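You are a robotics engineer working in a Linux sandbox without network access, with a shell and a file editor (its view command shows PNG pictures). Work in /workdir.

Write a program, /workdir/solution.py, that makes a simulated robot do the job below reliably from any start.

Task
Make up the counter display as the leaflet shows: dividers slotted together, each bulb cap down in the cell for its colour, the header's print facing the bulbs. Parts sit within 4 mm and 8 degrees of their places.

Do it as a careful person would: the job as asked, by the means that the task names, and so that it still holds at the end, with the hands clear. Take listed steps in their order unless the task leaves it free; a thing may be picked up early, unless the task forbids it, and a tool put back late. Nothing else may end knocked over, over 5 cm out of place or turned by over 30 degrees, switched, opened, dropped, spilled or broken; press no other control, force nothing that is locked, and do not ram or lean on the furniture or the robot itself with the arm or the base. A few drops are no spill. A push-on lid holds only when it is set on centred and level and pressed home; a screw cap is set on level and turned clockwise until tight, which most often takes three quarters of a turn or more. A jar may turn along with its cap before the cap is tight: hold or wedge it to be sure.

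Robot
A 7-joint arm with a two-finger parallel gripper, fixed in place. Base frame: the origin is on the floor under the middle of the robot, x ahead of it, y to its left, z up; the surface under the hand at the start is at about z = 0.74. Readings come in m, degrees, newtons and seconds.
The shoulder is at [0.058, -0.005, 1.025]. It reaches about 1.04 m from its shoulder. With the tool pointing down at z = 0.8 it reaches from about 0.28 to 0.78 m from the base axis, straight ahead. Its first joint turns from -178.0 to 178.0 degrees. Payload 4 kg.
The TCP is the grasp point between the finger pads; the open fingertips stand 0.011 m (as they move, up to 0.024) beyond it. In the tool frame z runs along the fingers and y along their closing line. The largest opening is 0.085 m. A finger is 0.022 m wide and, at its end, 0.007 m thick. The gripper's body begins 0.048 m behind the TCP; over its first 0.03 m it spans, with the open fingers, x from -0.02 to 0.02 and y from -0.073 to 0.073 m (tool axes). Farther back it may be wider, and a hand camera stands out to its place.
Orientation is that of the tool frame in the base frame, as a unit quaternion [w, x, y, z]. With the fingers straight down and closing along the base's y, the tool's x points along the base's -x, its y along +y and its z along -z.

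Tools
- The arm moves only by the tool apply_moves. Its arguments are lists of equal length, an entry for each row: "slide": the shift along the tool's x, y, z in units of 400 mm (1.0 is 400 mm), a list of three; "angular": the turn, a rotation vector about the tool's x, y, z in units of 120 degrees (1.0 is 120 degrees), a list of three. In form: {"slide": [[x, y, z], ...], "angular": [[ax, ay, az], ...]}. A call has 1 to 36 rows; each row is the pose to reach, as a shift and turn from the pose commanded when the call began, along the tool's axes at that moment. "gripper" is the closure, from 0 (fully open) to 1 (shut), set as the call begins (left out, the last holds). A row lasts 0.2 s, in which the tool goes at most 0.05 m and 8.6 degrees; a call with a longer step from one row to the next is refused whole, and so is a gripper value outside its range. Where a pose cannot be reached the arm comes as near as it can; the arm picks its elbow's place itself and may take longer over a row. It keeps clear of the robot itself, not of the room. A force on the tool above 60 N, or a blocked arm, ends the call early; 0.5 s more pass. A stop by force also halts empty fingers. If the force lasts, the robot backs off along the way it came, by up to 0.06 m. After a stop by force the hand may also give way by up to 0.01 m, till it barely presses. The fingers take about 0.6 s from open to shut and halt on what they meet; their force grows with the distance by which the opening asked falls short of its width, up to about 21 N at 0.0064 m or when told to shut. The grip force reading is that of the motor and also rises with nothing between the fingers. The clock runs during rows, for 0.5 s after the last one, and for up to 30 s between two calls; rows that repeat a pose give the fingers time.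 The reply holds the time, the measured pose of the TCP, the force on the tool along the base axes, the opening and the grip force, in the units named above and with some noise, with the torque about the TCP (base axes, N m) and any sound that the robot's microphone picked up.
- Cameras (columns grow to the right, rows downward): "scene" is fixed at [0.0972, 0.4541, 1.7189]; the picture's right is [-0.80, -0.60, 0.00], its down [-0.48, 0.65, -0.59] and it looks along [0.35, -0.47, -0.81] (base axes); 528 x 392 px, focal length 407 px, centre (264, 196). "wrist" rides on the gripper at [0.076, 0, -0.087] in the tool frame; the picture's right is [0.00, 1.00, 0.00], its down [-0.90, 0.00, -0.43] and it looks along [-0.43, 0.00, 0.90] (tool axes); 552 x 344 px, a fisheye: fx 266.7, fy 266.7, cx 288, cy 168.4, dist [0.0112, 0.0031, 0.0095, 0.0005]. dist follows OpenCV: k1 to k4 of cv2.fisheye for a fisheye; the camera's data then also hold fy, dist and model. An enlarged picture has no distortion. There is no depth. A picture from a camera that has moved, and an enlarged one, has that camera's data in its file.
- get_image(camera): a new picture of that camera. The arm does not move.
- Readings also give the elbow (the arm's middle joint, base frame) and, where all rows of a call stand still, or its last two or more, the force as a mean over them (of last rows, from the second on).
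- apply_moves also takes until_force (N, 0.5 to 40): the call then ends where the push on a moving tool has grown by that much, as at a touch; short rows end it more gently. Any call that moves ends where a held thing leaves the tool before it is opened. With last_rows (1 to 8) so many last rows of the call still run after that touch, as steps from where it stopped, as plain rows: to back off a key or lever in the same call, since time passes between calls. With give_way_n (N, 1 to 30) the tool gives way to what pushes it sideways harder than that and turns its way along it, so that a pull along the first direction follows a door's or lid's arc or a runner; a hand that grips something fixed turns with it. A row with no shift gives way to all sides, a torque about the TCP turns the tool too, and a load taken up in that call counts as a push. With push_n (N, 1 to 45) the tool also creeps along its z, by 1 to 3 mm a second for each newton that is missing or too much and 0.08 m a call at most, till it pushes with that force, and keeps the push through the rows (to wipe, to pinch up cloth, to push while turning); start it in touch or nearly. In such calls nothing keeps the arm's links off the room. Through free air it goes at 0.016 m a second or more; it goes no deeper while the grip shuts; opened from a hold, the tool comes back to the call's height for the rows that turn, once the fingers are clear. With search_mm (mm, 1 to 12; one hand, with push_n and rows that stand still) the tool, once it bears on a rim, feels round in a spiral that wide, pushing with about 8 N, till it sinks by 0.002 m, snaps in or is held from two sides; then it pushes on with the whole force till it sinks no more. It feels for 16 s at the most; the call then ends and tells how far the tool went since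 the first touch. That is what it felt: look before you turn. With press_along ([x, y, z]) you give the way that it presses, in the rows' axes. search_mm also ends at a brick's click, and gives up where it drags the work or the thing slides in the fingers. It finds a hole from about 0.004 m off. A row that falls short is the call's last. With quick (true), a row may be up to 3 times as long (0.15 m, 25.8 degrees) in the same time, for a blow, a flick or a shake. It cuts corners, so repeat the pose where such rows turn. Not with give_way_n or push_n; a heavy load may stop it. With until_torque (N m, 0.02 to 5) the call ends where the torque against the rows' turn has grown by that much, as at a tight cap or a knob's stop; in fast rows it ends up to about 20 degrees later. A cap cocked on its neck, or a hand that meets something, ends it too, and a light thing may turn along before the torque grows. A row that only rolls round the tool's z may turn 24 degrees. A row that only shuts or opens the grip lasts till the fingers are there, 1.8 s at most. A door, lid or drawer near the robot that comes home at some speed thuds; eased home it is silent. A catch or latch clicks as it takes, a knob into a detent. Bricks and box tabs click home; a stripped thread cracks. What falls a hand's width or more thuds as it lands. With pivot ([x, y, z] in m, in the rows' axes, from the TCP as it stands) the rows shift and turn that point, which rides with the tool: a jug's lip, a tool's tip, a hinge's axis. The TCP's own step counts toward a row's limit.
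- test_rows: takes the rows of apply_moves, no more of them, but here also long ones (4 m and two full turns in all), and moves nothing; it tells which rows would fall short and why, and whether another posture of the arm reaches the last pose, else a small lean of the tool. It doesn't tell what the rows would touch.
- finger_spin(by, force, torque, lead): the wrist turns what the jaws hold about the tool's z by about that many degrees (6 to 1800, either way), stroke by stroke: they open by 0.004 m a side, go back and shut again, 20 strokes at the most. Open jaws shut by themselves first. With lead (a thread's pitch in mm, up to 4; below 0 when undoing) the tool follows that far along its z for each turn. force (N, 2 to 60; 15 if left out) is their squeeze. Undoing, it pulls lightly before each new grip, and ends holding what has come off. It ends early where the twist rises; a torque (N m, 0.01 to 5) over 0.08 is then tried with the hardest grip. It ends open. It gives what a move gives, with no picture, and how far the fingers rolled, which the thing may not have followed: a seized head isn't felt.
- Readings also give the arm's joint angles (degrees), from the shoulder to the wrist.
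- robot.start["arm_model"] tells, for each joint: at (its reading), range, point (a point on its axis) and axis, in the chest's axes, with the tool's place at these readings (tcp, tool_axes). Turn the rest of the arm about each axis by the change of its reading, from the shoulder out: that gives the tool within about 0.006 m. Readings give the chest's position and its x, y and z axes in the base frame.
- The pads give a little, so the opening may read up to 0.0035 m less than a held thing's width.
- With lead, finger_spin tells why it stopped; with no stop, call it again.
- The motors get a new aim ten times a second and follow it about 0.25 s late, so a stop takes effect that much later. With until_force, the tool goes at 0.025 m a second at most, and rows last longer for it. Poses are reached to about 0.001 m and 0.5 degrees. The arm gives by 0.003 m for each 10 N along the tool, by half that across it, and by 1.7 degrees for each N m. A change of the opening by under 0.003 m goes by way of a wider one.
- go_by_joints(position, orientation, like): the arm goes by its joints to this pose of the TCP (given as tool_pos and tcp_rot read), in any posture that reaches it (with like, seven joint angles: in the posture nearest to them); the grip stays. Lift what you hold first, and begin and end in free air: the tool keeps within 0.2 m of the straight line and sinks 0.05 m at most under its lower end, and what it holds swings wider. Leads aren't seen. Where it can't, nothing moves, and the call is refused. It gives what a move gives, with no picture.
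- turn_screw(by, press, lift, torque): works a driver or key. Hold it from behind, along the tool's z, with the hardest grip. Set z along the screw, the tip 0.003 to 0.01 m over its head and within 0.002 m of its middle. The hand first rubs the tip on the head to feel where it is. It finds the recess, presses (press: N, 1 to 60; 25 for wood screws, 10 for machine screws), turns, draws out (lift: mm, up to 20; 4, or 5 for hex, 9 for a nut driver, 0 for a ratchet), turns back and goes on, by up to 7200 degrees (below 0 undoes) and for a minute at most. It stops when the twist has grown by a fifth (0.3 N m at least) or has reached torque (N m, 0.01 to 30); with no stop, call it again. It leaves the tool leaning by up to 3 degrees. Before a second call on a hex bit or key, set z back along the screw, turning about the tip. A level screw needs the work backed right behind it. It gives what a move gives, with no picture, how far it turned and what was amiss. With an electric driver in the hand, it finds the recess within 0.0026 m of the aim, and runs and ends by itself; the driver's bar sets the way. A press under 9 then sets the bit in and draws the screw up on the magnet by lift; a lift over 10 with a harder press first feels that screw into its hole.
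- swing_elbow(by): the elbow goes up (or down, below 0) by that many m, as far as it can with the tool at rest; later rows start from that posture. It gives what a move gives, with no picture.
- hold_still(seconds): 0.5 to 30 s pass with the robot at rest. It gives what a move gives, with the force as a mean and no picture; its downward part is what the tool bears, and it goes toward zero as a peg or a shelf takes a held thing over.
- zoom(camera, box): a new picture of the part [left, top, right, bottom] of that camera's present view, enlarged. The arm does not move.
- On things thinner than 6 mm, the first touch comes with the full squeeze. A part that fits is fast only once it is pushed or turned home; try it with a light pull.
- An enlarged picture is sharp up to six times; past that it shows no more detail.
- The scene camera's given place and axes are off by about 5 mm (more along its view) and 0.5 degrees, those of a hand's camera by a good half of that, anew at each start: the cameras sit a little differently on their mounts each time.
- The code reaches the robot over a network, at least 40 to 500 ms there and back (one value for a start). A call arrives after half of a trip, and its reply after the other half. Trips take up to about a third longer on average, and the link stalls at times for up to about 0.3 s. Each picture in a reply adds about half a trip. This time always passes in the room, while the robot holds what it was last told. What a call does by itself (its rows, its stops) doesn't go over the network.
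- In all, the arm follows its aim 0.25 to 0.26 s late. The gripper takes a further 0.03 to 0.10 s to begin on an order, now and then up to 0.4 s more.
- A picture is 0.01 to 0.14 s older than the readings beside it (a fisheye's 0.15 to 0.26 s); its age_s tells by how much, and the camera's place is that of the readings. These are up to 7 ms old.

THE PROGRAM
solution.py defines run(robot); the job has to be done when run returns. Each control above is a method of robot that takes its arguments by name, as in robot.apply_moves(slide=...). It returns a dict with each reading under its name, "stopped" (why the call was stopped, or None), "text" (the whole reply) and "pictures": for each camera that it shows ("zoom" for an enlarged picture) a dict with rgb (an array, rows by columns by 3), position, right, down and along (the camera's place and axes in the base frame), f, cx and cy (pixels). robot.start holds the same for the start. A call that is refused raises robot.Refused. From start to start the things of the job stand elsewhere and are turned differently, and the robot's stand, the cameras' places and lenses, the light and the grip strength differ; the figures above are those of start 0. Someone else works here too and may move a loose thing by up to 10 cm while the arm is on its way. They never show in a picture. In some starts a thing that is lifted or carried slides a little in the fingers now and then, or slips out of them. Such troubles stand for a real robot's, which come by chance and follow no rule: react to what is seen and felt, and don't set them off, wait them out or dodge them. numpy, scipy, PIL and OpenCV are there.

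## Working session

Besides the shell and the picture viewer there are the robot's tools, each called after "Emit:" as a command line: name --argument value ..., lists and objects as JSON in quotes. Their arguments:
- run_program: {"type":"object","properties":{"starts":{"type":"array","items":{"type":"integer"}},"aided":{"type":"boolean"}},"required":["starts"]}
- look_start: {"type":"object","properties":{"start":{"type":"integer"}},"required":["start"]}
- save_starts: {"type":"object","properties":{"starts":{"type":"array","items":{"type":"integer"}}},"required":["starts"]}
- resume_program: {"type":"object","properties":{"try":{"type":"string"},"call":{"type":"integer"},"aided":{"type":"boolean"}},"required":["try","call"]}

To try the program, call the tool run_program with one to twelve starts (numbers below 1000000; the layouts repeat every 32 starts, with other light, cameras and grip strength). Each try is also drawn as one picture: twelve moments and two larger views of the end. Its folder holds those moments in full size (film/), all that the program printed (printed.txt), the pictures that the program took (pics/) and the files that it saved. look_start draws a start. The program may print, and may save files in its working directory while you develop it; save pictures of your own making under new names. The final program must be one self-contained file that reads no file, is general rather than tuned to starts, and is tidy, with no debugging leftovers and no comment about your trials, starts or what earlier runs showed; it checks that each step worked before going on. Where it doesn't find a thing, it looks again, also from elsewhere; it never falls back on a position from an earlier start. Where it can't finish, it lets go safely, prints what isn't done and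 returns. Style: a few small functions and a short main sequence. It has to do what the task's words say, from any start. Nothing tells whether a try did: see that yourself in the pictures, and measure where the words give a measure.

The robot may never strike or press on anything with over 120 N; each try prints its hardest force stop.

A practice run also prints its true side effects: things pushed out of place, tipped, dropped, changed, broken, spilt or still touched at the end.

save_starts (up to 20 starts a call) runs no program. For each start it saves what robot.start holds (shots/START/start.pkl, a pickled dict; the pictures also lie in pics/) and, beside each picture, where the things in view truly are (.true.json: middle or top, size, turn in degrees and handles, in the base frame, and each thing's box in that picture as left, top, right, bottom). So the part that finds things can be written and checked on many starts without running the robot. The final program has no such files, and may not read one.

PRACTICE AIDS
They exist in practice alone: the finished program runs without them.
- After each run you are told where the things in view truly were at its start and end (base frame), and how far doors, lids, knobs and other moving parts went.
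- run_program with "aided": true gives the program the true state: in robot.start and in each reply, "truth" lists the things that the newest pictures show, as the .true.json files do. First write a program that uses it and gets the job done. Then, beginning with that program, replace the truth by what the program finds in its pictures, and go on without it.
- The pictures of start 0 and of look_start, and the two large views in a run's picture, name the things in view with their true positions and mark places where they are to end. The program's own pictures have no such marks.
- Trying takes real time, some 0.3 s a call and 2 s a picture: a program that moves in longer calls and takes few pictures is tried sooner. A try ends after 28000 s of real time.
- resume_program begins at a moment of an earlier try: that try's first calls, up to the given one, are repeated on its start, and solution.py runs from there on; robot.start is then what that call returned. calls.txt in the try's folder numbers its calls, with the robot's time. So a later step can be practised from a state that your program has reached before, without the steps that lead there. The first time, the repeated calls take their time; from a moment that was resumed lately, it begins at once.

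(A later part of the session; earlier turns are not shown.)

View /workdir/v/b.png

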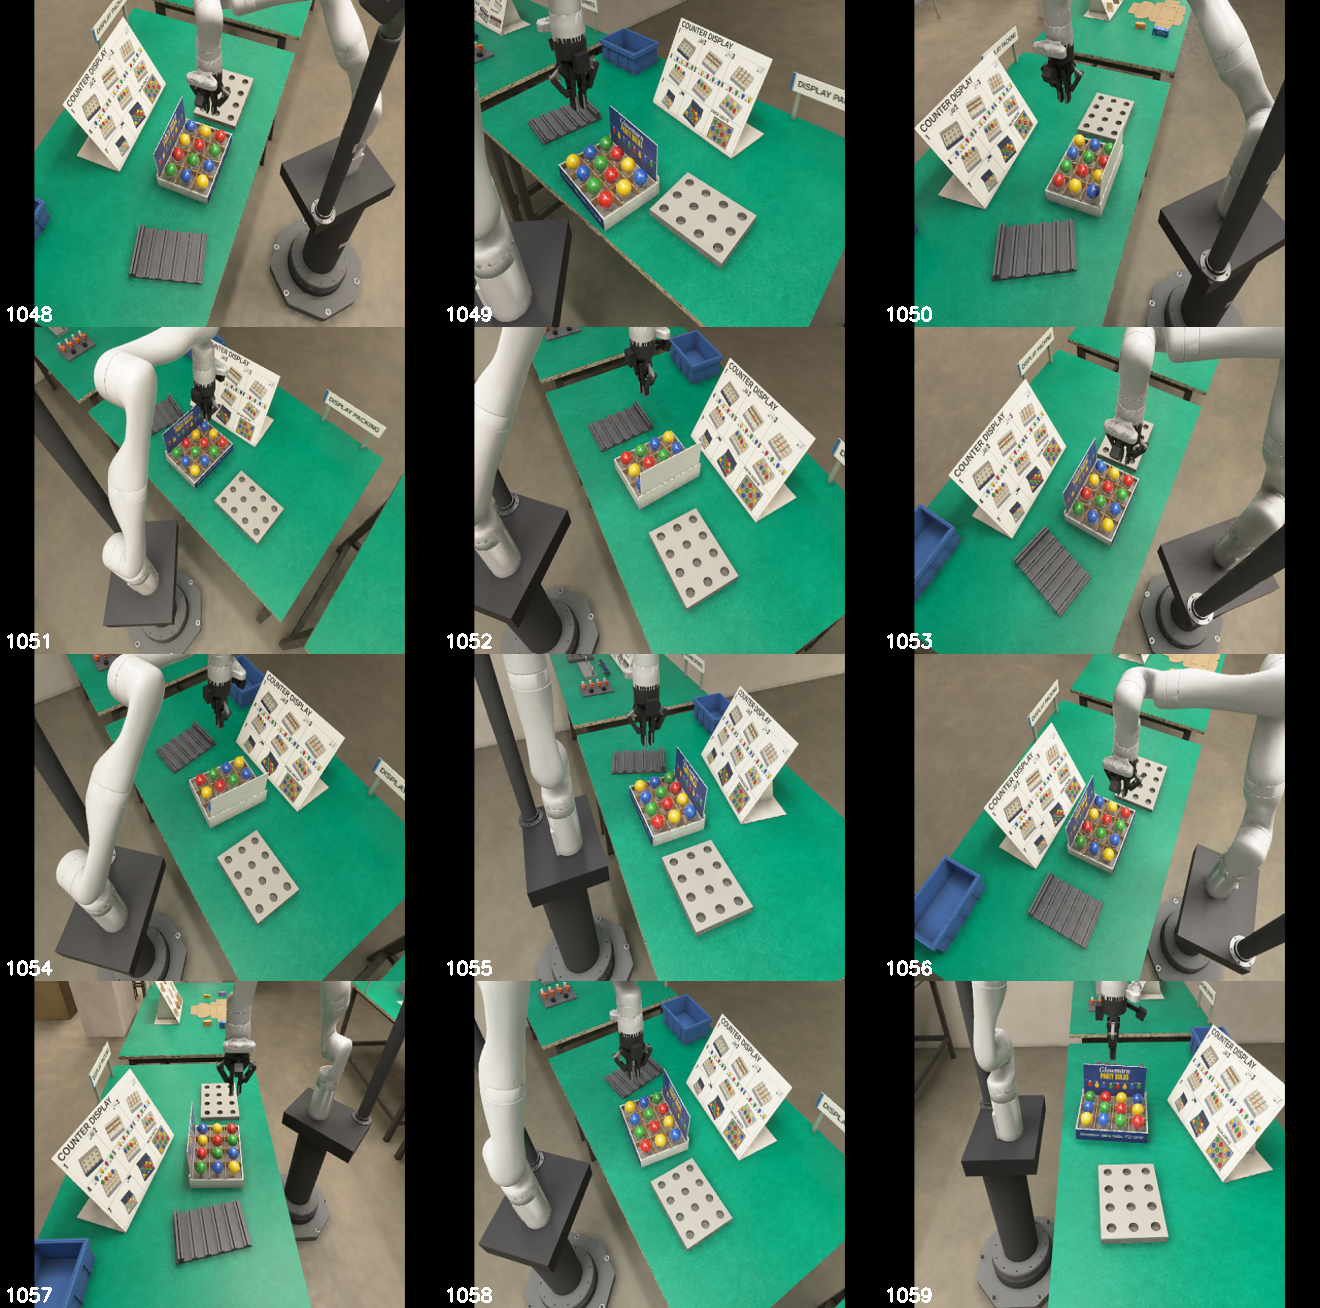

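```bash
cd /workdir; head -5 runs/072_start1058/calls.txt | cut -c1-250; for d in runs/072_*; do echo $d $(grep -c -i "left the tool" $d/calls.txt) $(grep -c -i thud $d/calls.txt) $(grep -c -i search_mm $d/calls.txt) $(grep -c push_n $d/calls.txt); done; sed -n 490,1000p solution.py
```

```text
1 4.1 s apply_moves
2 4.2 s get_image
3 8.2 s apply_moves
4 8.3 s get_image
5 12.2 s apply_moves
runs/072_start1048 0 0 0 0
runs/072_start1049 0 0 0 0
runs/072_start1050 0 0 0 0
runs/072_start1051 0 0 0 0
runs/072_start1052 0 0 0 0
runs/072_start1053 0 0 0 0
runs/072_start1054 0 0 0 0
runs/072_start1055 0 0 0 0
runs/072_start1056 0 0 0 0
runs/072_start1057 0 0 0 0
runs/072_start1058 0 0 0 0
runs/072_start1059 0 0 0 0
TRAY_OUTLINE = np.concatenate([strokes(box(-TRAY_SIDE, TRAY_SIDE, TRAY_FRONT, TRAY_BACK, RIM), 24)] + [
    strokes((cell + ring(HOLE_RADIUS / np.cos(np.pi / 12), 12) + FLOOR * UP)[::-1], 1) for cell in CELLS])
TRAY_OUTLINE[48:72, :, 2] = BACK_RIM
OUTLINE_PART = np.repeat(range(5), [24, 24, 24, 24, 12 * len(CELLS)])  # front, right, back and left rim, holes
END_BLUR = 0.001  # how much shorter a card looks at each end, for its cut corners
LIMB = 0.7  # pixels by which a globe's shaded rim makes it look smaller
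NECK, CAP, BESIDE_CAP = (np.array([(0, y, -z) for y in across for z in down]) / 1000 for across, down in (
    (range(-9, 10, 3), (24, 26)), (range(-12, 13, 2), range(31, 44, 2)), ((-16, 16), range(25, 50, 2))))


def search_tray(view, centre, half, yaws, step, filled=0):
    """Finds the tray by its outline and its holes or, once cells are filled, its dividers."""
    face, around, outline = (box(-x, x, -y, y) for x, y in ((0.124, 0.093), (0.145, 0.114), (0.131, 0.1)))
    if filled:
        strips = ([box(x - 0.003, x + 0.003, -0.09, 0.09) for x in NOTCHES["long divider"]] +
                  [box(-0.12, 0.12, y - 0.003, y + 0.003) for y in NOTCHES["short divider"]])
        rim, inside = 1 - view.table(), (view.tan(), FLOOR + 0.02, face, strips, [])
    else:
        rim, inside = view.pale(), (view.pale(), FLOOR, face, [face], [cell + ring(HOLE_RADIUS, 12) for cell in CELLS])
    return search(view, [(rim, RIM, around, [outline], []), inside, inside], centre, half, yaws, step)


def search_rack(view, slots, centre, half, yaws, step):
    """Finds the rack by the dividers that are still in the given slots."""
    strips = [box(-CARD_SIZE[RACK_SLOTS[y]][0] / 2, CARD_SIZE[RACK_SLOTS[y]][0] / 2, y - 0.004, y + 0.004)
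              for y in slots]
    extent = box(-0.14, 0.14, min(slots) - 0.025, max(slots) + 0.025)
    return search(view, [(view.tan(), RACK_FOOT + 0.022, extent, strips, [])], centre, half, yaws, step)


def print_share(view, header):
    """How much of the header's face shows the print's blue, if it stands so."""
    face = placed(header @ turn(X, 90), grid(np.arange(-0.115, 0.12, 0.01), np.arange(-0.104, 0, 0.01)))
    return sample(view.tinted(235, 30, 0.15, 0.08), view.pixels(face)).mean()


def search_header(view, centre, yaws):
    """Finds the rack by the header's white top edge."""
    y = LAST_SLOT
    edge = (view.pale(), RACK_FOOT + CARD_SIZE["header"][2], box(-0.135, 0.135, -0.008, 0.008),
            [box(-0.122, 0.122, -0.001, 0.001)], [])
    return [(score, pose @ shift(y=-y)) for score, pose in search(view, [edge], centre, 0.13, yaws, 0.0015)]


def search_strip(view, kind, centre, half, yaws):
    """Finds a divider that lies on its face, on the table or higher up. Returns (contrast, pose of its middle)."""
    x, _, y = np.divide(CARD_SIZE[kind], 2)
    shapes = box(-x - 0.02, x + 0.02, -y - 0.005, y + 0.005), [box(-x, x, -y, y)], []
    found = [(score, shift(z=z) @ pose) for z in TABLE + np.array([0.002, 0.018, 0.034, 0.05])
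             for score, pose in search(view, [(view.tan_face(), z, *shapes)], centre, half, yaws, 0.002)]
    return max(found, key=lambda entry: entry[0], default=(0, None))


def clear_strokes(view, tray, filled):
    """The strokes of the tray's outline to go by: not the holes of filled cells, nor the rim of a pale wall
    that is seen from outside, nor the back rim from right above, where a held header would hide it."""
    x, y, _ = placed(inv(tray), view.origin)
    walls = [True, x < TRAY_SIDE, y < HEADER_SLOT - 0.012, x > -TRAY_SIDE]
    return np.r_[np.repeat(walls, 24), np.repeat(np.arange(len(CELLS)) >= filled, 12)]


def fit_tray(views, tray, mount, filled=0, slack=0.0, reaches=(6, 3, 2)):
    """Refines the tray's pose and, given slack, the camera's mount. The pose is None unless the holes and
    each wall's rim were found where the pictures should show them."""
    chosen = [clear_strokes(view, tray, filled) for view in views]

    def model(x):
        outline = placed(tray @ standing(*x[:3]), TRAY_OUTLINE)
        return [view.remount(mount + x[3:]).pixels(outline[some]) for view, some in zip(views, chosen)]

    spread = np.r_[0.01, 0.01, 5, np.repeat([0.004, 0.4], 3) * slack]
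    x, found = fit([view.pale() * view.uncovered() for view in views], model, spread, reaches)
    shown = np.concatenate([np.isfinite(sample(view.uncovered(), marks)).all(1) & view.shows(marks[:, 0])
                            for view, marks in zip(views, model(x))])
    parts = np.concatenate([OUTLINE_PART[some] for some in chosen])
    hits, seen = np.bincount(parts, found & shown), np.bincount(parts, shown)
    sure = hits.sum() > 30 and (hits > 0.4 * seen - 3).all()
    return tray @ standing(*x[:3]) if sure else None, mount + x[3:]


def colour_gains(views, tray):
    """Gains that give the empty tray's floor its true tint, from the parts of it that are not overexposed."""
    floor = grid(np.linspace(-0.12, 0.12, 61), np.linspace(-0.09, 0.09, 46), FLOOR)
    colours = np.concatenate([sample(view.rgb, view.pixels(placed(tray, floor))).reshape(-1, 3) for view in views])
    colours = colours[colours.max(1) < 0.97] + 1e-3
    return TRAY_TINT / np.median(colours / colours[:, 1:2], 0)


def fit_card(view, kind, card, spread=(0.01, 3)):
    """Refines a card's place across its length, and its yaw, by its top edge; None if the edge is not there."""
    length, thickness, _ = CARD_SIZE[kind]
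    sides = strokes(box(-length / 2, length / 2, -thickness / 2, thickness / 2), 40).reshape(4, 40, 2, 3)
    across = placed(inv(card), view.origin)[1]
    outline = np.concatenate([sides[i] for i, sign in ((0, -1), (2, 1)) if kind == "header" or sign * across < 0.012])
    x, found = fit([view.card_tone(kind)], lambda x: [view.pixels(placed(card @ standing(0, *x), outline))],
                   np.array(spread), (12, 5, 2))
    shown = view.shows(view.pixels(placed(card @ standing(0, *x), outline[:, 0])), 2, FINGER_ROW - 5)
    return card @ standing(0, *x) if found.sum() > max(8, 0.42 * shown.sum()) else None


def fit_ends(view, kind, card):
    """Refines a card's place along its length by where its edge stops; None if neither end stands out."""
    length, _, height = CARD_SIZE[kind]
    image, offsets, found = view.card_tone(kind), np.arange(-0.045, 0.045, 0.00025), []
    for sign in (1, -1):
        beyond = sign * placed(inv(card), view.origin)[0] > length / 2
        line = np.outer(length / 2 + offsets, sign * X) - (height - CHAMFER if beyond else CHAMFER) * UP
        pixels = view.pixels(placed(card, line))
        shown = view.shows(pixels, 2, FINGER_ROW - 2)
        if shown.sum() < 60 or (beyond and kind == "header"):
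            continue
        tones, places = sample(image, pixels[None, shown])[0], offsets[shown]
        inside, outside = np.median(tones[:30]), 0.0
        for _ in range(2):
            excess = np.minimum(tones, inside) - (inside + outside) / 2
            end = places[np.cumsum(np.minimum(excess, 2 * excess)).argmax()]
            outside = np.interp(end + 0.003, places, tones)
        if inside > 0.1 and outside < 0.4 * inside and places[20] < end < places[-1] - 0.003:
            found.append(sign * (end + END_BLUR))
    return card @ shift(np.mean(found)) if found and np.ptp(found) < 0.005 else None


def fit_strip(view, kind, strip):
    """Refines a lying divider's pose and turns it so that y points to its top edge. One that leans on something
    looks narrower. None unless both long edges and the notches were found."""
    length, _, height = CARD_SIZE[kind]
    image, outline = view.card_tone(kind), strokes(box(-length / 2, length / 2, -height / 2, height / 2), 24)

    def model(x):
        return [view.pixels(placed(strip @ shift(*x[:3]) @ turn((0, *x[3:5])), outline * (1, 1 + x[5], 1)))]

    x, found = fit([image], model, np.array([0.01, 0.01, 0.02, 3, 3, 0.04]), (12, 5, 2))
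    strip = strip @ shift(*x[:3]) @ turn((0, *x[3:5]))
    near_notch = grid(np.arange(-0.007, 0.0071, 0.0005), np.arange(0.003, 0.0101, 0.001))
    dips = [sum(np.ptp(sample(image, view.pixels(placed(strip, near_notch * (1, side, 1) + notch * X))).mean(0))
                for notch in NOTCHES[kind]) for side in (1, -1)]
    edges = found.reshape(4, -1)[::2].mean(1)
    if not (edges.min() > 0.65 and -0.5 < x[5] < 0.2 and max(dips) > max(0.12, 4 * min(dips))):
        return None
    return strip if (dips[0] > dips[1]) == (kind == "long divider") else strip @ turn(UP, 180)


def read_plan(view):
    """The colours of the leaflet's plan, row by row from the back, and the leaflet's pose; None if not seen."""
    colours, spots = [], []
    for colour, hue in HUES.items():
        mask = view.tinted(*hue, 0.35, 0.3).astype(np.uint8)
        _, _, stats, centres = cv2.connectedComponentsWithStats(mask, connectivity=4)
        for (_, _, width, height, area), centre in zip(stats[1:], centres[1:]):
            if 20 < area < 900 and area > 0.55 * width * height:
                colours.append(colour)
                spots.append(centre)
    spots = np.reshape(spots, (-1, 2))
    plan = placed(shift(z=PLAN_HEIGHT) @ turn(X, 90 - LEAFLET_LEAN), np.array(CELLS) / CELL * PLAN_PITCH)
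    for left, right in itertools.permutations(view.at_height(spots, plan[0, 2]), 2):
        leaflet = standing(*(left + right)[:2] / 2, bearing(right - left)) @ shift(y=-plan[0, 1])
        if abs(norm(right - left) - 3 * PLAN_PITCH) < 0.005 and placed(inv(leaflet), SHOULDER)[1] < 0:
            expected = view.pixels(placed(leaflet, plan))
            misses = norm(expected[:, None] - spots, axis=-1)
            reading = [colours[i] for i in misses.argmin(1)]
            if misses.min(1).max() < 0.22 * norm(expected[1] - expected[0]):
                return reading, leaflet
    return None


def fit_globe(view, colour, centre, spread=(0.01, 0.01, 0.03), reach=0.4):
    """Refines a globe's place by its outline, sought within reach radii. Also tells which share of it was found."""
    def model(x):
        sight = centre + x - view.origin
        right = unit(np.cross(view.axes[1], sight))
        radius = GLOBE - LIMB * norm(sight) / view.picture["f"]
        circle = strokes(ring(radius, 48), 1) @ np.array([right, np.cross(right, unit(sight)), sight])
        return [view.pixels(view.origin + circle + sight * np.sqrt(max(0.0, 1 - (GLOBE / norm(sight)) ** 2)))]

    size = GLOBE / norm(centre - view.origin) * view.picture["f"]
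    x, found = fit([view.rgb @ np.float32(CONTRASTS[colour])], model, np.array(spread), (size * reach, size / 6, 2))
    return centre + x, found.mean()


def spot_bulbs(view):
    """The bulbs that a picture from the hand shows, as (colour, middle of the globe)."""
    step, bulbs = 0.003, []
    for colour, hue in HUES.items():
        plan, places = view.from_above(view.tinted(*hue), view.origin, 0.45, TABLE + 0.04, step)
        inner, outer = (cv2.GaussianBlur(plan, (0, 0), sigma / step) for sigma in (0.013, 0.035))
        score = inner - outer
        for place in places[(score > 0.2) & (score == cv2.dilate(score, np.ones((11, 11))))]:
            centre, found = fit_globe(view, colour, place)
            if found > 0.6 and 0.01 < centre[2] - TABLE < 0.085 and all(norm(centre - c) > GLOBE for _, c in bulbs):
                bulbs.append((colour, centre))
    return bulbs


def find_cap(view, colour, centre, tilt):
    """The pose that fits best for a bulb with this tilt, and how well these show past the globe: its colour on
    the neck, less that beside the cap; the cap; the table beside the cap."""
    poses = np.array([shift(*centre) @ turn(UP, heading) @ turn(Y, -tilt) for heading in range(360)])

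    def share(image, part):
        points = np.array([placed(pose, part) for pose in poses])
        shown = norm(np.cross(unit(points - view.origin), centre - view.origin), axis=-1) > GLOBE + 0.001
        return (sample(image, view.pixels(points)) * shown).sum(1) / np.maximum(shown.sum(1), 10)

    tint, table = view.tinted(*HUES[colour]), view.table()
    shares = np.c_[share(tint, NECK) - share(tint, BESIDE_CAP), share(1 - table, CAP), share(table, BESIDE_CAP)]
    best = shares.sum(1).argmax()
    return poses[best], shares[best]


def fit_bulb(view, colour, centre):
    """A bulb's pose and tilt from a close look. It lies, leans, or stands on the table or in the stock's pad."""
    centre, _ = fit_globe(view, colour, centre)
    pixel = view.pixels(centre)
    if centre[2] < TABLE + GLOBE + 0.008:
        return find_cap(view, colour, view.at_height(pixel, TABLE + GLOBE), LYING)[0], LYING
    on_table = sample(view.table(), view.pixels(centre * [1, 1, 0] + FLOOR * UP + ring(0.028, 36))[None]).mean() > 0.05
    for tilt in (LYING, LEANING):
        pose, (neck, cap, beside) = find_cap(view, colour, centre, tilt)
        if neck > 0.5 or (on_table and cap + beside > 1.8):
            return shift(z=0.003) @ pose, LEANING
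    feet = [TABLE] if on_table else [SEAT, FLOOR]
    return shift(*view.at_height(pixel, STEM + min(feet, key=lambda z: abs(z + STEM - centre[2])))), 0


def globe_lean(view, colour, centre):
    """How far to the side of its place the globe of a bulb in a cell is; None if it is not there."""
    seen, _ = fit_globe(view, colour, centre, (0.005, 0.005, 0.005))
    seen, found = fit_globe(view, colour, seen, (0.003, 0.003, 0.003))
    return (view.at_height(view.pixels(seen), centre[2] + 0.0015) - centre) * [1, 1, 0] if found > 0.35 else None


def globe_miss(view, colour, centre, reach=0.4):
    """How far a globe is from where it is expected, across the line of sight; None if it is not there."""
    seen, found = fit_globe(view, colour, centre, (0.005, 0.005, 0.005), reach)
    sight = unit(seen - view.origin)
    return view.origin + sight * (sight @ (centre - view.origin)) - centre if found > 0.35 else None


# ---------------------------------------------------------------- what is known of the bench

class Bench:
    """Where the things stand, as last seen."""

    def __init__(self, arm):
        self.arm = arm
        self.tray = self.rack = self.leaflet = self.plan = None
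        self.slots, self.loose, self.seated, self.filled = list(RACK_SLOTS), [], [], 0

    def card(self, slot):
        return self.rack @ in_rack(slot)

    def bulbs(self, colour):
        """The loose bulbs of a colour, the handiest first. Those printed on the leaflet do not count."""
        centres = [centre for c, centre in self.loose if c == colour and norm(centre - SHOULDER) < 0.9
                   and clearance(centre[None], self.arm.keep_off) > 0]
        return sorted(centres, key=lambda centre: norm((centre - self.tray[:3, 3])[:2]) - 20 * centre[2])

    def forget(self, centre):
        self.loose = [entry for entry in self.loose if norm((entry[1] - centre)[:2]) > 1.2 * GLOBE]

    def obstacles(self, but=None, walls=True, margin=0.005):
        """What the hand must keep off, each with a margin, but for the card of a slot or the bulb of a cell."""
        solids = [solid(shift(z=TABLE), (-2, -2, -1), (2, 2, 0.4 * margin)), *self.arm.keep_off]
        solids += [card_solid(RACK_SLOTS[slot], self.card(slot), margin) for slot in self.slots if slot != but]
        solids += [card_solid(kind, self.tray @ seat, 0.0) for kind, seat in self.seated]
        solids += [bulb_solid(shift(*centre), 0.004) for _, centre in self.loose]
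        solids += [bulb_solid(self.tray @ in_cell(cell), 0.0) for cell in CELLS[:self.filled] if cell != but]
        if walls:
            solids += [solid(self.tray, (x0, y0, 0), (x1, y1, top), 0.6 * margin) for x0, x1, y0, y1, top in TRAY_PARTS]
        return solids

    def note_bulbs(self, view):
        """Updates the loose bulbs: those that the view shows, and those that it should show but does not."""
        seen, kept = spot_bulbs(view), []
        for colour, centre in self.loose:
            pixel, sight = view.pixels(centre), unit(centre - view.origin)
            again = any(colour == c and norm(np.cross(sight, other - view.origin)) < GLOBE for c, other in seen)
            gone = view.shows(pixel, 5) and sample(view.table(), pixel[None, None])[0, 0] > 0.5
            if not again and not gone:
                kept.append((colour, centre))
        self.loose = kept + [(colour, at_rest(view, centre)) for colour, centre in seen]
        for cell in CELLS[:self.filled]:
            self.forget(placed(self.tray, cell))


def in_rack(slot):
    return shift(0, slot, RACK_FOOT + CARD_SIZE[RACK_SLOTS[slot]][2])


def in_cell(cell):
    return shift(*cell) @ shift(z=SEAT + STEM)


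def bulb_solid(bulb, margin):
    return solid(bulb, (0, 0, -STEM), (0, 0, 0), GLOBE + margin)


def card_solid(kind, card, margin):
    length, thickness, height = CARD_SIZE[kind]
    return solid(card, (-length / 2, -thickness / 2, -height), (length / 2, thickness / 2, 0), margin)


def at_rest(view, centre):
    """Moves a globe along its line of sight to the height of a standing or a lying bulb, if it is near that."""
    z = min(TABLE + STEM, TABLE + GLOBE, key=lambda z: abs(z - centre[2]))
    return view.at_height(view.pixels(centre), z) if abs(z - centre[2]) < 0.02 else centre


def crowding(points, solids):
    """A cost for coming too near the obstacles."""
    gap = clearance(points, solids)
    return np.inf if gap < -0.004 else 8000 * max(0.0, 0.002 - gap)


def look_at(bench, target, distance, angle=None, slant=0):
    """A picture of the target from above, from farther off if the hand would meet the header in the rack.
    Unless told otherwise, the wrist turns as little as it can."""
    arm, hand = bench.arm, hand_outline(bench.arm.opening)
    header = [] if bench.rack is None else [card_solid("header", bench.card(LAST_SLOT), 0.015)]
    angle = np.clip(arm.joints[6] + 180, 30, 330) if angle is None else angle
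    while clearance(placed(viewpoint(target, distance, angle, slant), hand), header) < 0:
        distance += 0.01
    arm.travel(viewpoint(target, distance, angle, slant))
    return arm.look()


def looks_along(bench, pose, distance):
    """Pictures from above in which the pose's x axis runs from side to side: the handier way round, then the other."""
    first, now = (bearing(pose[:3, 0]) - bearing(pose[:3, 3] - SHOULDER) - 90) % 180, bench.arm.joints[6] + 180
    for angle in sorted((first, first + 180), key=lambda angle: (not 20 < angle < 340, abs(angle - now))):
        yield look_at(bench, pose[:3, 3], distance, np.clip(angle, 20, 340))


def overviews(arm):
    """Pictures of the whole bench: the first one, then new ones with the arm out of the way on either side."""
    yield View(arm.robot.start["pictures"]["scene"])
    for azimuth in (-40, 70):
        arm.travel(from_polar(azimuth, 0.38, 1.08, azimuth + 180, 0, 0, 0))
        yield View(arm.robot.get_image(camera="scene")["pictures"]["scene"])


def survey(bench):
    """Finds the tray. The pad that holds spare bulbs looks much like it, so the one nearer the rack is tried first."""
    arm, middle = bench.arm, (0.35, 0.15)
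    for scene in overviews(arm):
        rack = search_rack(scene, bench.slots[:-1], middle, 0.7, np.arange(0, 360, 4), 0.004)[0][1]
        guesses = [pose for score, pose in search_tray(scene, middle, 0.6, np.arange(0, 180, 4), 0.004) if score > 0.18]
        for guess in sorted(guesses, key=lambda pose: norm((pose - rack)[:2, 3])):
            view = look_at(bench, placed(guess, FLOOR * UP), 0.33)
            found = search_tray(view, guess[:2, 3], 0.15, np.arange(0, 180, 3), 0.003)
            for (_, pose), flip in itertools.product(found, (0, 180)):
                bench.tray, _ = fit_tray([view], pose @ turn(UP, flip), arm.mount, slack=1.0)
                if bench.tray is not None and calibrate(bench):
                    return
    raise Unfinished("the tray was not found")


def find_rack(bench):
    """Finds the full rack by its dividers, and which way round it stands by the header's print."""
    slots, header = bench.slots[:-1], in_rack(LAST_SLOT)
    for angle, scene in zip((None, 90, 270), overviews(bench.arm)):
        guess = search_rack(scene, slots, bench.tray[:2, 3], 0.45, np.arange(0, 360, 4), 0.004)[0][1]
        view = look_at(bench, placed(guess, RACK_FOOT * UP), 0.38, angle)
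        for score, rack in search_rack(view, slots, guess[:2, 3], 0.18, np.arange(0, 360, 2), 0.003)[:1]:
            bench.rack = max(rack, rack @ turn(UP, 180), key=lambda rack: print_share(view, rack @ header))
            if score > 0.3 and print_share(view, bench.rack @ header) > 0.2:
                return
    raise Unfinished("the rack was not found")


def calibrate(bench):
    """Works out, from four looks at the tray, where it stands, and the mount and the cast of the hand's camera."""
    arm, middle = bench.arm, placed(bench.tray, FLOOR * UP)
    aside = turn(UP, bearing(middle - SHOULDER))[:3, 1]
    shots = [(315, 0.30, 0.0, 18), (225, 0.26, 0.06, 0), (135, 0.28, -0.06, -10), (45, 0.30, 0.0, 18)]
    views = [look_at(bench, middle + off * aside, distance, angle, slant)
             for angle, distance, off, slant in (shots if arm.joints[6] > 0 else shots[::-1])]
    tray, mount = fit_tray(views, bench.tray, arm.mount, slack=1.0, reaches=(9, 4, 2, 2))
    if tray is not None:
        bench.tray, arm.mount, arm.gains = tray, mount, colour_gains(views, tray)
        for view in views:
            bench.note_bulbs(View(view.picture, mount, arm.gains))
    return tray is not None


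def find_tray(bench):
    """Looks for the tray from above, around where it last stood. Returns the view that showed it."""
    yaws = bearing(bench.tray[:, 0]) + np.arange(-45, 46, 2)
    for distance, angle in ((0.33, None), (0.42, 90), (0.42, 270)):
        view = look_at(bench, placed(bench.tray, FLOOR * UP), distance, angle)
        for _, guess in search_tray(view, bench.tray[:2, 3], 0.14, yaws, 0.003, bench.filled):
            tray, _ = fit_tray([view], guess, bench.arm.mount, bench.filled, reaches=(9, 4, 2))
            if tray is not None:
                bench.tray = tray
                return view
    raise Unfinished("the tray was not found again")


def read_leaflet(bench):
    """Reads the plan of colours, looking beyond the tray in one direction after another."""
    offset = placed(bench.tray, FLOOR * UP) - SHOULDER
    for azimuth, slant in itertools.product((-12, -28, 5, 25), (25, 15)):
        target = SHOULDER + placed(turn(UP, azimuth), offset + 0.2 * unit(offset * [1, 1, 0]))
        found = read_plan(look_at(bench, target, 0.38 - slant / 800, 25 if bench.arm.joints[6] < 0 else 335, slant))
        if found:
            bench.plan, leaflet = found
            face = leaflet @ shift(z=PLAN_HEIGHT) @ turn(X, -LEAFLET_LEAN)
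            bench.arm.keep_off = [solid(face, (-0.342, 0, -0.045), (0.078, 0.15, 0.257), 0.008)]
            return
    raise Unfinished("the leaflet's plan was not found")


def find_bulbs(bench, colour):
    """Looks over the table, first on the side away from the rack, until a bulb of the colour is known."""
    start = bearing(bench.tray[:3, 3] - SHOULDER)
    way = np.sign(wrap(start - bearing(bench.rack[:3, 3] - SHOULDER)))
    for radius, azimuth in itertools.product((0.52, 0.36, 0.66), (35, 65, 10, 90, -20, -50)):
        if bench.bulbs(colour):
            return bench.bulbs(colour)
        target = SHOULDER + placed(turn(UP, start + way * azimuth), (radius, 0, TABLE + STEM - SHOULDER[2]))
        if clearance(target[None], bench.arm.keep_off) > 0.05:
            bench.note_bulbs(look_at(bench, target, 0.36, 90 if bench.arm.joints[6] < 0 else 270))
    raise Unfinished(f"no {colour} bulb was found")


# ---------------------------------------------------------------- putting a thing into the tray

EASY_REACH = 0.48


def aim(bench, seat, held, outline, measure):
    """Carries the thing in the hand over its seat in the tray's frame and looks at both. held is its pose in
    the tool frame, and is returned as refined by measure(view, pose)."""
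    arm = bench.arm
    for looked_from_above in (False, True):
        arm.load = placed(held, outline)
        arm.travel(shift(z=HOVER - placed(seat, outline)[:, 2].min()) @ bench.tray @ seat @ inv(held))
        view = arm.look()
        tray, seen = fit_tray([view], bench.tray, arm.mount, bench.filled)[0], measure(view, view.tool @ held)
        held = held if seen is None else inv(view.tool) @ seen
        bench.tray = bench.tray if tray is None else tray
        if tray is not None or looked_from_above:
            return held
        find_tray(bench)


def put(bench, seat, held, outline, entry, measure):
    """Lowers the thing in the hand to its seat; entry is how far above it the thing may first touch.
    True once it is down, with the hand still shut."""
    arm = bench.arm
    for width in (4, 5, 7, 9):
        held = aim(bench, seat, held, outline, measure)
        down = bench.tray @ seat @ inv(held)
        if arm.feel(shift(z=entry + 0.004) @ down):
            arm.trim(shift(z=entry + 0.004) @ down)
            arm.feel(shift(z=-entry - 0.008) @ arm.pose, 5.0, 0.003)
        for options in ({}, {}, {"search_mm": width}):
            if 0.005 < arm.measured[2, 3] - down[2, 3] < entry:
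                arm.press(**options)
        if arm.measured[2, 3] - down[2, 3] < 0.005:
            return True
        arm.line(shift(z=0.015) @ arm.pose)
    return False


def free_spot(bench):
    """Looks for a roomy place on the table that is easy to reach: near the hand, else farther to either side."""
    step, spots = 0.005, []
    for azimuth in bearing(bench.arm.pose[:3, 3] - SHOULDER) + np.array([0, -25, 25]):
        target = SHOULDER + placed(turn(UP, azimuth), (EASY_REACH, 0, TABLE - SHOULDER[2]))
        view = look_at(bench, target, 0.4)
        bare, places = view.from_above(view.table(), target, 0.3, TABLE, step)
        room = step * cv2.distanceTransform(np.pad(bare > 0.5, 1).astype(np.uint8), cv2.DIST_L2, 5)[1:-1, 1:-1]
        merit = np.minimum(room, 0.09) - 2.5 * (norm((places - SHOULDER)[..., :2], axis=-1) - EASY_REACH) ** 2
        spots.append((merit.max(), places.reshape(-1, 3)[merit.argmax()]))
        if merit.max() > 0.055:
            break
    return max(spots, key=lambda entry: entry[0])[1]


def put_aside(bench):
    """Lowers the thing in the hand onto a free part of the table, and lets go."""
    arm = bench.arm
    carried = turn(UP, -bearing(arm.pose[:3, 3] - SHOULDER)) @ shift(*-arm.pose[:3, 3]) @ arm.pose
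    spot = free_spot(bench)
    pose = turn(UP, bearing(spot - SHOULDER)) @ carried
    arm.travel(shift(*spot + (0.07 - placed(pose, arm.load)[:, 2].min()) * UP) @ pose)
    arm.feel(shift(*spot + 0.025 * UP) @ pose, 6.0)
    let_go(arm, arm.opening + 0.015)


def let_go(arm, width):
    """Opens a little and draws the fingers out."""
    arm.load = arm.load[:0]
    arm.grip(width)
    arm.line(shift(z=0.02) @ arm.pose @ shift(z=-0.03))


# ---------------------------------------------------------------- dividers and header

CARD_GAP = 0.019
# How a card is pinched: the grip's depth, the depth of the line that the hand leans about, its leans, its opening.
PINCHES = {"header": (0.014, 0.007, range(-18, 19, 3), CARD_GAP),
           "standing": (0.011, 0.016, range(-30, 31, 3), CARD_GAP),
           "out of its slot": (0.011, 0.005, range(-30, 31, 3), 0.011),
           "lying": (0.011, 0.026, (-50, -45), 0.031)}
ASTRIDE = shift(0, 0.009, -0.018)  # from the pinch to where the fingers have both edges of a lying divider between them
GRIP_OFFSETS = {"long divider": np.arange(-0.091, 0.1, 0.013), "short divider": (-0.062, -0.014, 0, 0.014, 0.062),
                "header": np.arange(-0.108, 0.11, 0.012)}
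```

```bash
cd /workdir; sed -n 1128,1445p solution.py
```

```text
    card = fit_card(view, kind, found)
    if card is None or apart(card, found) > 0.01:
        return None
    seen = None if kind == "header" else fit_ends(view, kind, card)
    card = card if seen is None else seen
    if in_slot:
        bench.rack = card @ inv(bench.card(slot)) @ bench.rack
    return (place, inv(grip)) if lift_card(arm, kind, card @ lean @ grip, inv(grip)) else None


# ---------------------------------------------------------------- bulbs

BULB_GAP, DEEP, SHALLOW = 0.064, 0.008, -0.003  # the opening, and how far the fingertips go past the globe's middle
ANY_YAW = range(0, 360, 15)
ACROSS, ASKEW = ([yaw for yaw in ANY_YAW if abs(wrap(2 * yaw)) <= 2 * limit] for limit in (15, 45))
BULB_OUTLINE = np.r_[ring(GLOBE, 8), ring(CAP_RADIUS, 4) - STEM * UP]


def plan_bulb_grip(bench, view, bulb, cell, yaws, depth=DEEP):
    """Chooses how to hold a bulb: (tool in the bulb's frame, its seat), or None. The hand is pitched to reach
    far, and to take a lying bulb so that it can be turned upright."""
    at_bulb, at_tray = bench.obstacles(cell), bench.obstacles(cell, walls=False)
    wide, narrow, now = hand_outline(BULB_GAP), hand_outline(2 * GLOBE + 0.005), bench.arm.joints[6] + 180
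    cluttered = 1 - view.table()

    def poses(yaw, pitch, corner):
        grip = turn(UP, yaw) @ turn(Y, pitch) @ DOWN @ shift(z=depth - tips(2 * GLOBE))
        return grip, in_cell(cell) @ turn(UP, corner - yaw)

    def costs(yaw, pitch, corner):
        yield pitch ** 2 / 60
        grip, seat = poses(yaw, pitch, corner)
        pick, down = bulb @ grip, bench.tray @ seat @ grip
        yield 110 * (1 + pick[2, 2])
        yield max(strain(pick), strain(pick @ shift(z=-0.06)), strain(shift(z=0.03) @ pick))
        yield max(strain(down), strain(shift(z=HOVER - SEAT) @ down))
        yield (abs(twist(pick) - now) + abs(twist(pick) - twist(down))) / 30
        hand = placed(pick, wide)
        yield crowding(hand, at_bulb)
        yield crowding(placed(shift(z=0.005) @ down, narrow), at_tray)
        low = hand[hand[:, 2] < FLOOR + 0.003]
        yield 2 * sample(cluttered, view.pixels(low)[None]).sum() if len(low) else 0

    best = cheapest(itertools.product(yaws, range(-56, 57, 4), (45, 135, 225, 315)), costs)
    return best and poses(*best)


def measure_bulb(view, colour, bulb):
    """Finds how far a held bulb has slid up or down. The reach is short, lest a bulb behind it pass for its rim."""
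    miss, sight = globe_miss(view, colour, bulb[:3, 3], reach=1 / 6), unit(bulb[:3, 3] - view.origin)
    return None if miss is None else shift(z=miss[2] / (1.1 - sight[2] ** 2)) @ bulb


def reach_for_bulb(arm, colour, bulb, grip, doubt):
    """Puts the open fingers round a bulb that must be within doubt of its pose. Returns its refined pose, or None."""
    arm.travel(bulb @ grip @ shift(z=-0.06), BULB_GAP)
    miss = globe_miss(arm.look(), colour, bulb[:3, 3])
    if miss is None or norm(miss) > doubt:
        return None
    bulb = shift(*0.6 * miss[:2]) @ bulb
    if arm.feel(bulb @ grip):
        return bulb
    let_go(arm, BULB_GAP)
    return None


def lift_bulb(arm, colour, bulb, grip, doubt):
    """Grips and lifts a bulb. Returns its pose in the tool frame, or None."""
    bulb = reach_for_bulb(arm, colour, bulb, grip, doubt)
    if bulb is None:
        return None
    if 0.038 < arm.grip(0) < 0.05:
        held = inv(arm.measured) @ bulb
        arm.load = placed(held, BULB_OUTLINE)
        if arm.line(shift(z=0.03) @ arm.pose, 0.012):
            return held
    let_go(arm, BULB_GAP)
    return None


def seat_bulb(bench, colour, seat, held):
    """Puts the bulb in the hand into its cell. True if it stays there once it is let go."""
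    arm = bench.arm
    if not put(bench, seat, held, BULB_OUTLINE, FLOOR - SEAT, lambda view, bulb: measure_bulb(view, colour, bulb)):
        put_aside(bench)
        return False
    arm.trim(bench.tray @ seat @ inv(held), held[:3, 3])
    let_go(arm, 2 * GLOBE + 0.005)
    miss = globe_miss(arm.look(), colour, (bench.tray @ seat)[:3, 3])
    return miss is not None and norm(miss) < 0.009


def bring_bulb(bench, colour, centre, cell, second_try):
    """One try at bringing the bulb last seen at the centre to the cell. A bulb that cannot be turned upright
    from where it rests is first laid somewhere better. False if the hand has not lifted it."""
    view = look_at(bench, centre, 0.22)
    bench.forget(centre)
    bench.note_bulbs(view)
    near = [other for other in bench.bulbs(colour) if norm((other - centre)[:2]) < 0.04]
    if not near:
        return False
    bulb, tilt = fit_bulb(view, colour, near[0])
    bench.forget(bulb[:3, 3])
    awkward = tilt == LEANING or (tilt == LYING and second_try)
    direct = not awkward and plan_bulb_grip(bench, view, bulb, cell, ACROSS if tilt else ANY_YAW)
    if not direct:
        bulb = shift(*bulb[:3, 3]) @ turn(UP, bearing(bulb[:3, 0]))
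    plan = direct or plan_bulb_grip(bench, view, bulb, cell, *((ASKEW, SHALLOW) if tilt == LYING else (ACROSS, DEEP)))
    held = plan and lift_bulb(bench.arm, colour, bulb, plan[0], 0.003 if direct else 0.008)
    if held is None:
        bench.loose.append((colour, bulb[:3, 3]))
        return False
    if not direct:
        put_aside(bench)
    elif seat_bulb(bench, colour, plan[1], held):
        bench.filled += 1
    return True


def set_bulb(bench, colour):
    """Fills the next cell with a bulb of the colour."""
    arm, index, misses = bench.arm, bench.filled, 0
    for _ in range(10):
        known = find_bulbs(bench, colour)
        try:
            handled = bring_bulb(bench, colour, known[misses // 2 % len(known)], CELLS[index], misses % 2)
        except Slipped as trouble:
            print(f"Going after a {colour} bulb again: {trouble}.")
            handled = True
            let_go(arm, BULB_GAP)
        if bench.filled > index:
            return
        misses = 0 if handled else misses + 1
        if handled:
            bench.note_bulbs(look_at(bench, arm.pose[:3, 3] * [1, 1, 0] + (TABLE + GLOBE) * UP, 0.3))
    raise Unfinished(f"a {colour} bulb could not be put into its cell")


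def straighten(bench, view, colour, cell, lean):
    """Stands up a bulb that leans in its hole: the closing fingers push it one way, the hand draws it the other."""
    arm, upright = bench.arm, bench.tray @ in_cell(cell)
    plan = plan_bulb_grip(bench, view, shift(*lean) @ upright, cell, ANY_YAW, 0.003)
    if plan and reach_for_bulb(arm, colour, shift(*lean) @ upright, plan[0], 0.004) is not None:
        down = upright @ plan[0]
        arm.line(arm.pose @ shift(y=(inv(arm.measured) @ down)[1, 3]), 0.003)
        arm.grip(0)
        arm.trim(down, np.zeros(3))
        arm.press()
        let_go(arm, 2 * GLOBE + 0.005)


def check_bulbs(bench):
    """Looks at the filled cells from above until every bulb stands upright in its own."""
    for limit in np.linspace(0.003, 0.0045, 7):
        view = find_tray(bench)
        leans = [globe_lean(view, colour, (bench.tray @ in_cell(cell))[:3, 3])
                 for colour, cell in zip(bench.plan, CELLS[:bench.filled])]
        if all(lean is not None and norm(lean) < limit for lean in leans):
            return
        worst = np.argmax([0 if lean is None else norm(lean) for lean in leans])
        if leans[worst] is not None and norm(leans[worst]) >= limit:
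            straighten(bench, view, bench.plan[worst], CELLS[worst], leans[worst])
    raise Unfinished("a bulb does not stand upright in its cell")


# ---------------------------------------------------------------- a divider that has fallen over

EDGE_GAP, SLANT = 0.031, turn(X, 30)


def measure_strip(bench, kind, guess):
    """The pose of a lying divider from a close look, or None."""
    for view in looks_along(bench, guess, 0.23):
        score, strip = search_strip(view, kind, guess[:2, 3], 0.04, bearing(guess[:, 0]) + np.arange(-15, 16))
        strip = fit_strip(view, kind, strip) if score > 0.45 else None
        if strip is not None:
            return strip
    return None


def find_stray(bench, slot, sides):
    """Looks under the hand, at the rack and at the tray, from one side or both, for a divider that lies on its face."""
    kind, card, looked = RACK_SLOTS[slot], bench.card(slot), []
    below = shift(*(bench.arm.pose - card)[:2, 3]) @ card
    for place in (below, card, between(card, bench.tray @ shift(z=RIM), 0.5), bench.tray @ shift(z=RIM)):
        if any(norm((place - other)[:2, 3]) < 0.1 for other in looked):
            continue
        looked.append(place)
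        for view in itertools.islice(looks_along(bench, place, 0.34), sides):
            score, guess = search_strip(view, kind, place[:2, 3], 0.14, np.arange(0, 180, 2))
            strip = measure_strip(bench, kind, guess) if score > 0.42 else None
            if strip is not None:
                return strip
    return None


def on_edge(strip):
    """The pose that a lying divider would have if it were stood up on its bottom edge."""
    height = CARD_SIZE["long divider"][2]
    return strip @ shift(0, -height / 2, height)


def rests(kind):
    """Places in the tray's frame where a divider can lie with room under it: from the front wall to the
    back wall, or across the long dividers with its bottom edge between their notches."""
    slope = np.degrees(np.arctan2(BACK_RIM - RIM, TRAY_BACK - TRAY_FRONT)) if kind == "long divider" else 0
    offsets, near, edge = ((0.004,), 0.04, 0) if slope else ((-0.008, -0.02), CELL / 2, CARD_SIZE[kind][2] / 2)
    lines = ((near, 0), (0.09, 0), (0.103, 0), (near, -20), (near, 20))
    return [shift(x, y, (RIM + BACK_RIM) / 2) @ turn(X, slope) @ turn(UP, yaw + skew) @ shift(y=edge)
            for x, skew in lines for y in offsets for yaw in (90, 270)]


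def plan_edge_grip(bench, slot, strip, seat):
    """Chooses how to hold a lying divider between its edges: (tool in its frame, the hand's lean across it, where
    to lay it), or None. Only the fingertips may brush against the next card in the rack."""
    kind, hand, solids = RACK_SLOTS[slot], hand_outline(EDGE_GAP), bench.obstacles(slot)
    (length, _, height), body = CARD_SIZE[kind], hand[hand[:, 2] < tips(EDGE_GAP) - 0.02]
    rack = solid(bench.rack, (-0.075, -0.1, 0), (0.075, 0.14, RACK_TOP), 0.003)
    bare, places = [rack] + bench.obstacles(slot, margin=0.0)[1:], rests(kind)

    def grip(offset, pitch, roll, side):
        room = placed(strip, offset * X)[2] - TABLE - np.sin(np.radians(np.abs([pitch, roll]))) @ (0.011, 0.024)
        return shift(offset, 0, -min(0.013, room)) @ turn(Y, pitch) @ turn(UP, side) @ DOWN @ shift(z=-tips(height))

    def reaching(pose):
        return max(strain(pose), strain(pose @ shift(z=-0.04)), strain(shift(z=0.04) @ pose))

    @functools.cache
    def picking(offset, pitch, roll, side):
        pick = strip @ turn(X, roll) @ grip(offset, pitch, roll, side)
        cost = reaching(pick) + crowding(placed(pick, hand), bare)
        return cost if cost == np.inf else cost + crowding(
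            np.r_[placed(pick, body), placed(pick @ shift(z=-0.03), body)], solids[1:])

    @functools.cache
    def standing_up(index):
        plan = plan_card_grip(bench, slot, on_edge(bench.tray @ places[index]), seat, "lying")
        return np.inf if plan is None else max(0.0, plan[-1] - 55)

    def costs(offset, pitch, roll, side, index):
        yield 100 * abs(offset) + 60 * abs(places[index][0, 0])
        on_table = placed(strip, offset * X)[2] < TABLE + 0.008
        yield 5 * (abs(pitch) + abs(roll)) if on_table else 0.5 * abs(pitch) + (roll - 12) ** 2 / 15
        yield picking(offset, pitch, roll, side)
        rest, hold = bench.tray @ places[index], grip(offset, pitch, roll, side)
        yield reaching(rest @ hold) + min(40, strain(shift(z=0.017) @ rest @ SLANT @ hold))
        yield crowding(placed(rest @ hold, hand), solids)
        yield standing_up(index)

    offsets = np.linspace(-1, 1, 17) * (length / 2 - 0.003)
    options = itertools.product(offsets, range(-40, 41, 8), range(-28, 29, 4), (0, 180), range(len(places)))
    best = cheapest(options, costs)
    return best and (grip(*best[:4]), turn(X, best[2]), places[best[4]])


def lay_on_tray(bench, slot, strip, seat):
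    """Lifts a lying divider by its edges and lays it across the tray. Returns its pose there, or None.
    One that has flipped round between the pads is let go at a slant, so that it falls flat."""
    arm, (length, _, height) = bench.arm, CARD_SIZE[RACK_SLOTS[slot]]
    plan = plan_edge_grip(bench, slot, strip, seat)
    if plan is None:
        raise Unfinished(f"a fallen {RACK_SLOTS[slot]} is out of reach")
    (grip, lean, rest), outline = plan, strokes(box(-length / 2, length / 2, -height / 2, height / 2), 8)[:, 0]
    pick = strip @ lean @ grip
    arm.travel(pick @ shift(z=-0.04), EDGE_GAP)
    arm.trim(pick @ shift(z=-0.04), np.zeros(3))
    arm.feel(shift(*(arm.pose - arm.measured)[:2, 3]) @ pick, 3.0, 0.003)
    if not 0.0012 < arm.grip(0) < 1.15 * height:
        let_go(arm, EDGE_GAP)
        return None
    held = inv(shift(z=min(0.003, (arm.measured - pick)[2, 3])) @ grip)
    arm.load = placed(held, outline)
    arm.line(shift(z=0.035) @ arm.pose, 0.008)
    aim(bench, rest, held, outline, lambda view, strip: None)
    arm.feel(shift(z=-0.004) @ bench.tray @ rest @ inv(held), 3.0)
    if arm.opening < height / 2:
        arm.line(shift(z=0.004) @ arm.pose @ held @ SLANT @ inv(held))
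    let_go(arm, EDGE_GAP + 0.004)
    return bench.tray @ rest


def stand_up(arm, card, lean, grip):
    """Squeezes a divider that lies on the tray, with the hand leaning so that its edges slide round, then turns
    it upright. The upper finger keeps still, as a stop for the bottom edge. False if something is in the way."""
    hinge, astride = shift(z=PINCHES["lying"][1]), card @ lean @ ASTRIDE @ grip
    arm.travel(astride @ shift(z=-0.045), EDGE_GAP)
    if not arm.feel(astride):
        let_go(arm, EDGE_GAP)
        return False
    arm.trim(astride, np.zeros(3))
    for width in (0.019, 0.015, 0.011, 0.007):
        arm.grip(width)
        hand = shift(0, width / 2, ASTRIDE[2, 3]) @ grip
        arm.line(card @ lean @ hand)
    way = [card @ inv(hinge) @ turn(turn_of(lean), share) @ hinge @ hand for share in np.linspace(1, 0, 10)]
    return arm.glide(way) or arm.line(way[-1])  # the arm halts by itself where the divider comes loose


def take_stray(bench, slot, strip, seat):
    """Takes a lying divider by way of the tray, where a finger can get under it. Returns as take_card does."""
    arm, kind = bench.arm, RACK_SLOTS[slot]
    rest = lay_on_tray(bench, slot, strip, seat)
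    strip = None if rest is None else measure_strip(bench, kind, rest)
    if strip is None:
        return None
    card = on_edge(rest @ standing(*placed(inv(rest), strip[:3, 3])[:2], bearing((inv(rest) @ strip)[:, 0])))
    plan = plan_card_grip(bench, slot, card, seat, "lying")
    if plan is None:
        return None
    grip, lean, place, _ = plan
    pinches = [card @ grip, shift(z=-CARD_SIZE[kind][2] / 2) @ card @ grip]  # it may sink into a notch
    lifted = stand_up(arm, card, lean, grip) and any(lift_card(arm, kind, pinch, inv(grip)) for pinch in pinches)
    return (place, inv(grip)) if lifted else None


# ---------------------------------------------------------------- seating the cards

ENTRY = {"long divider": RIM - FLOOR, "short divider": CARD_SIZE["long divider"][2]}  # the first touch above the seat
```

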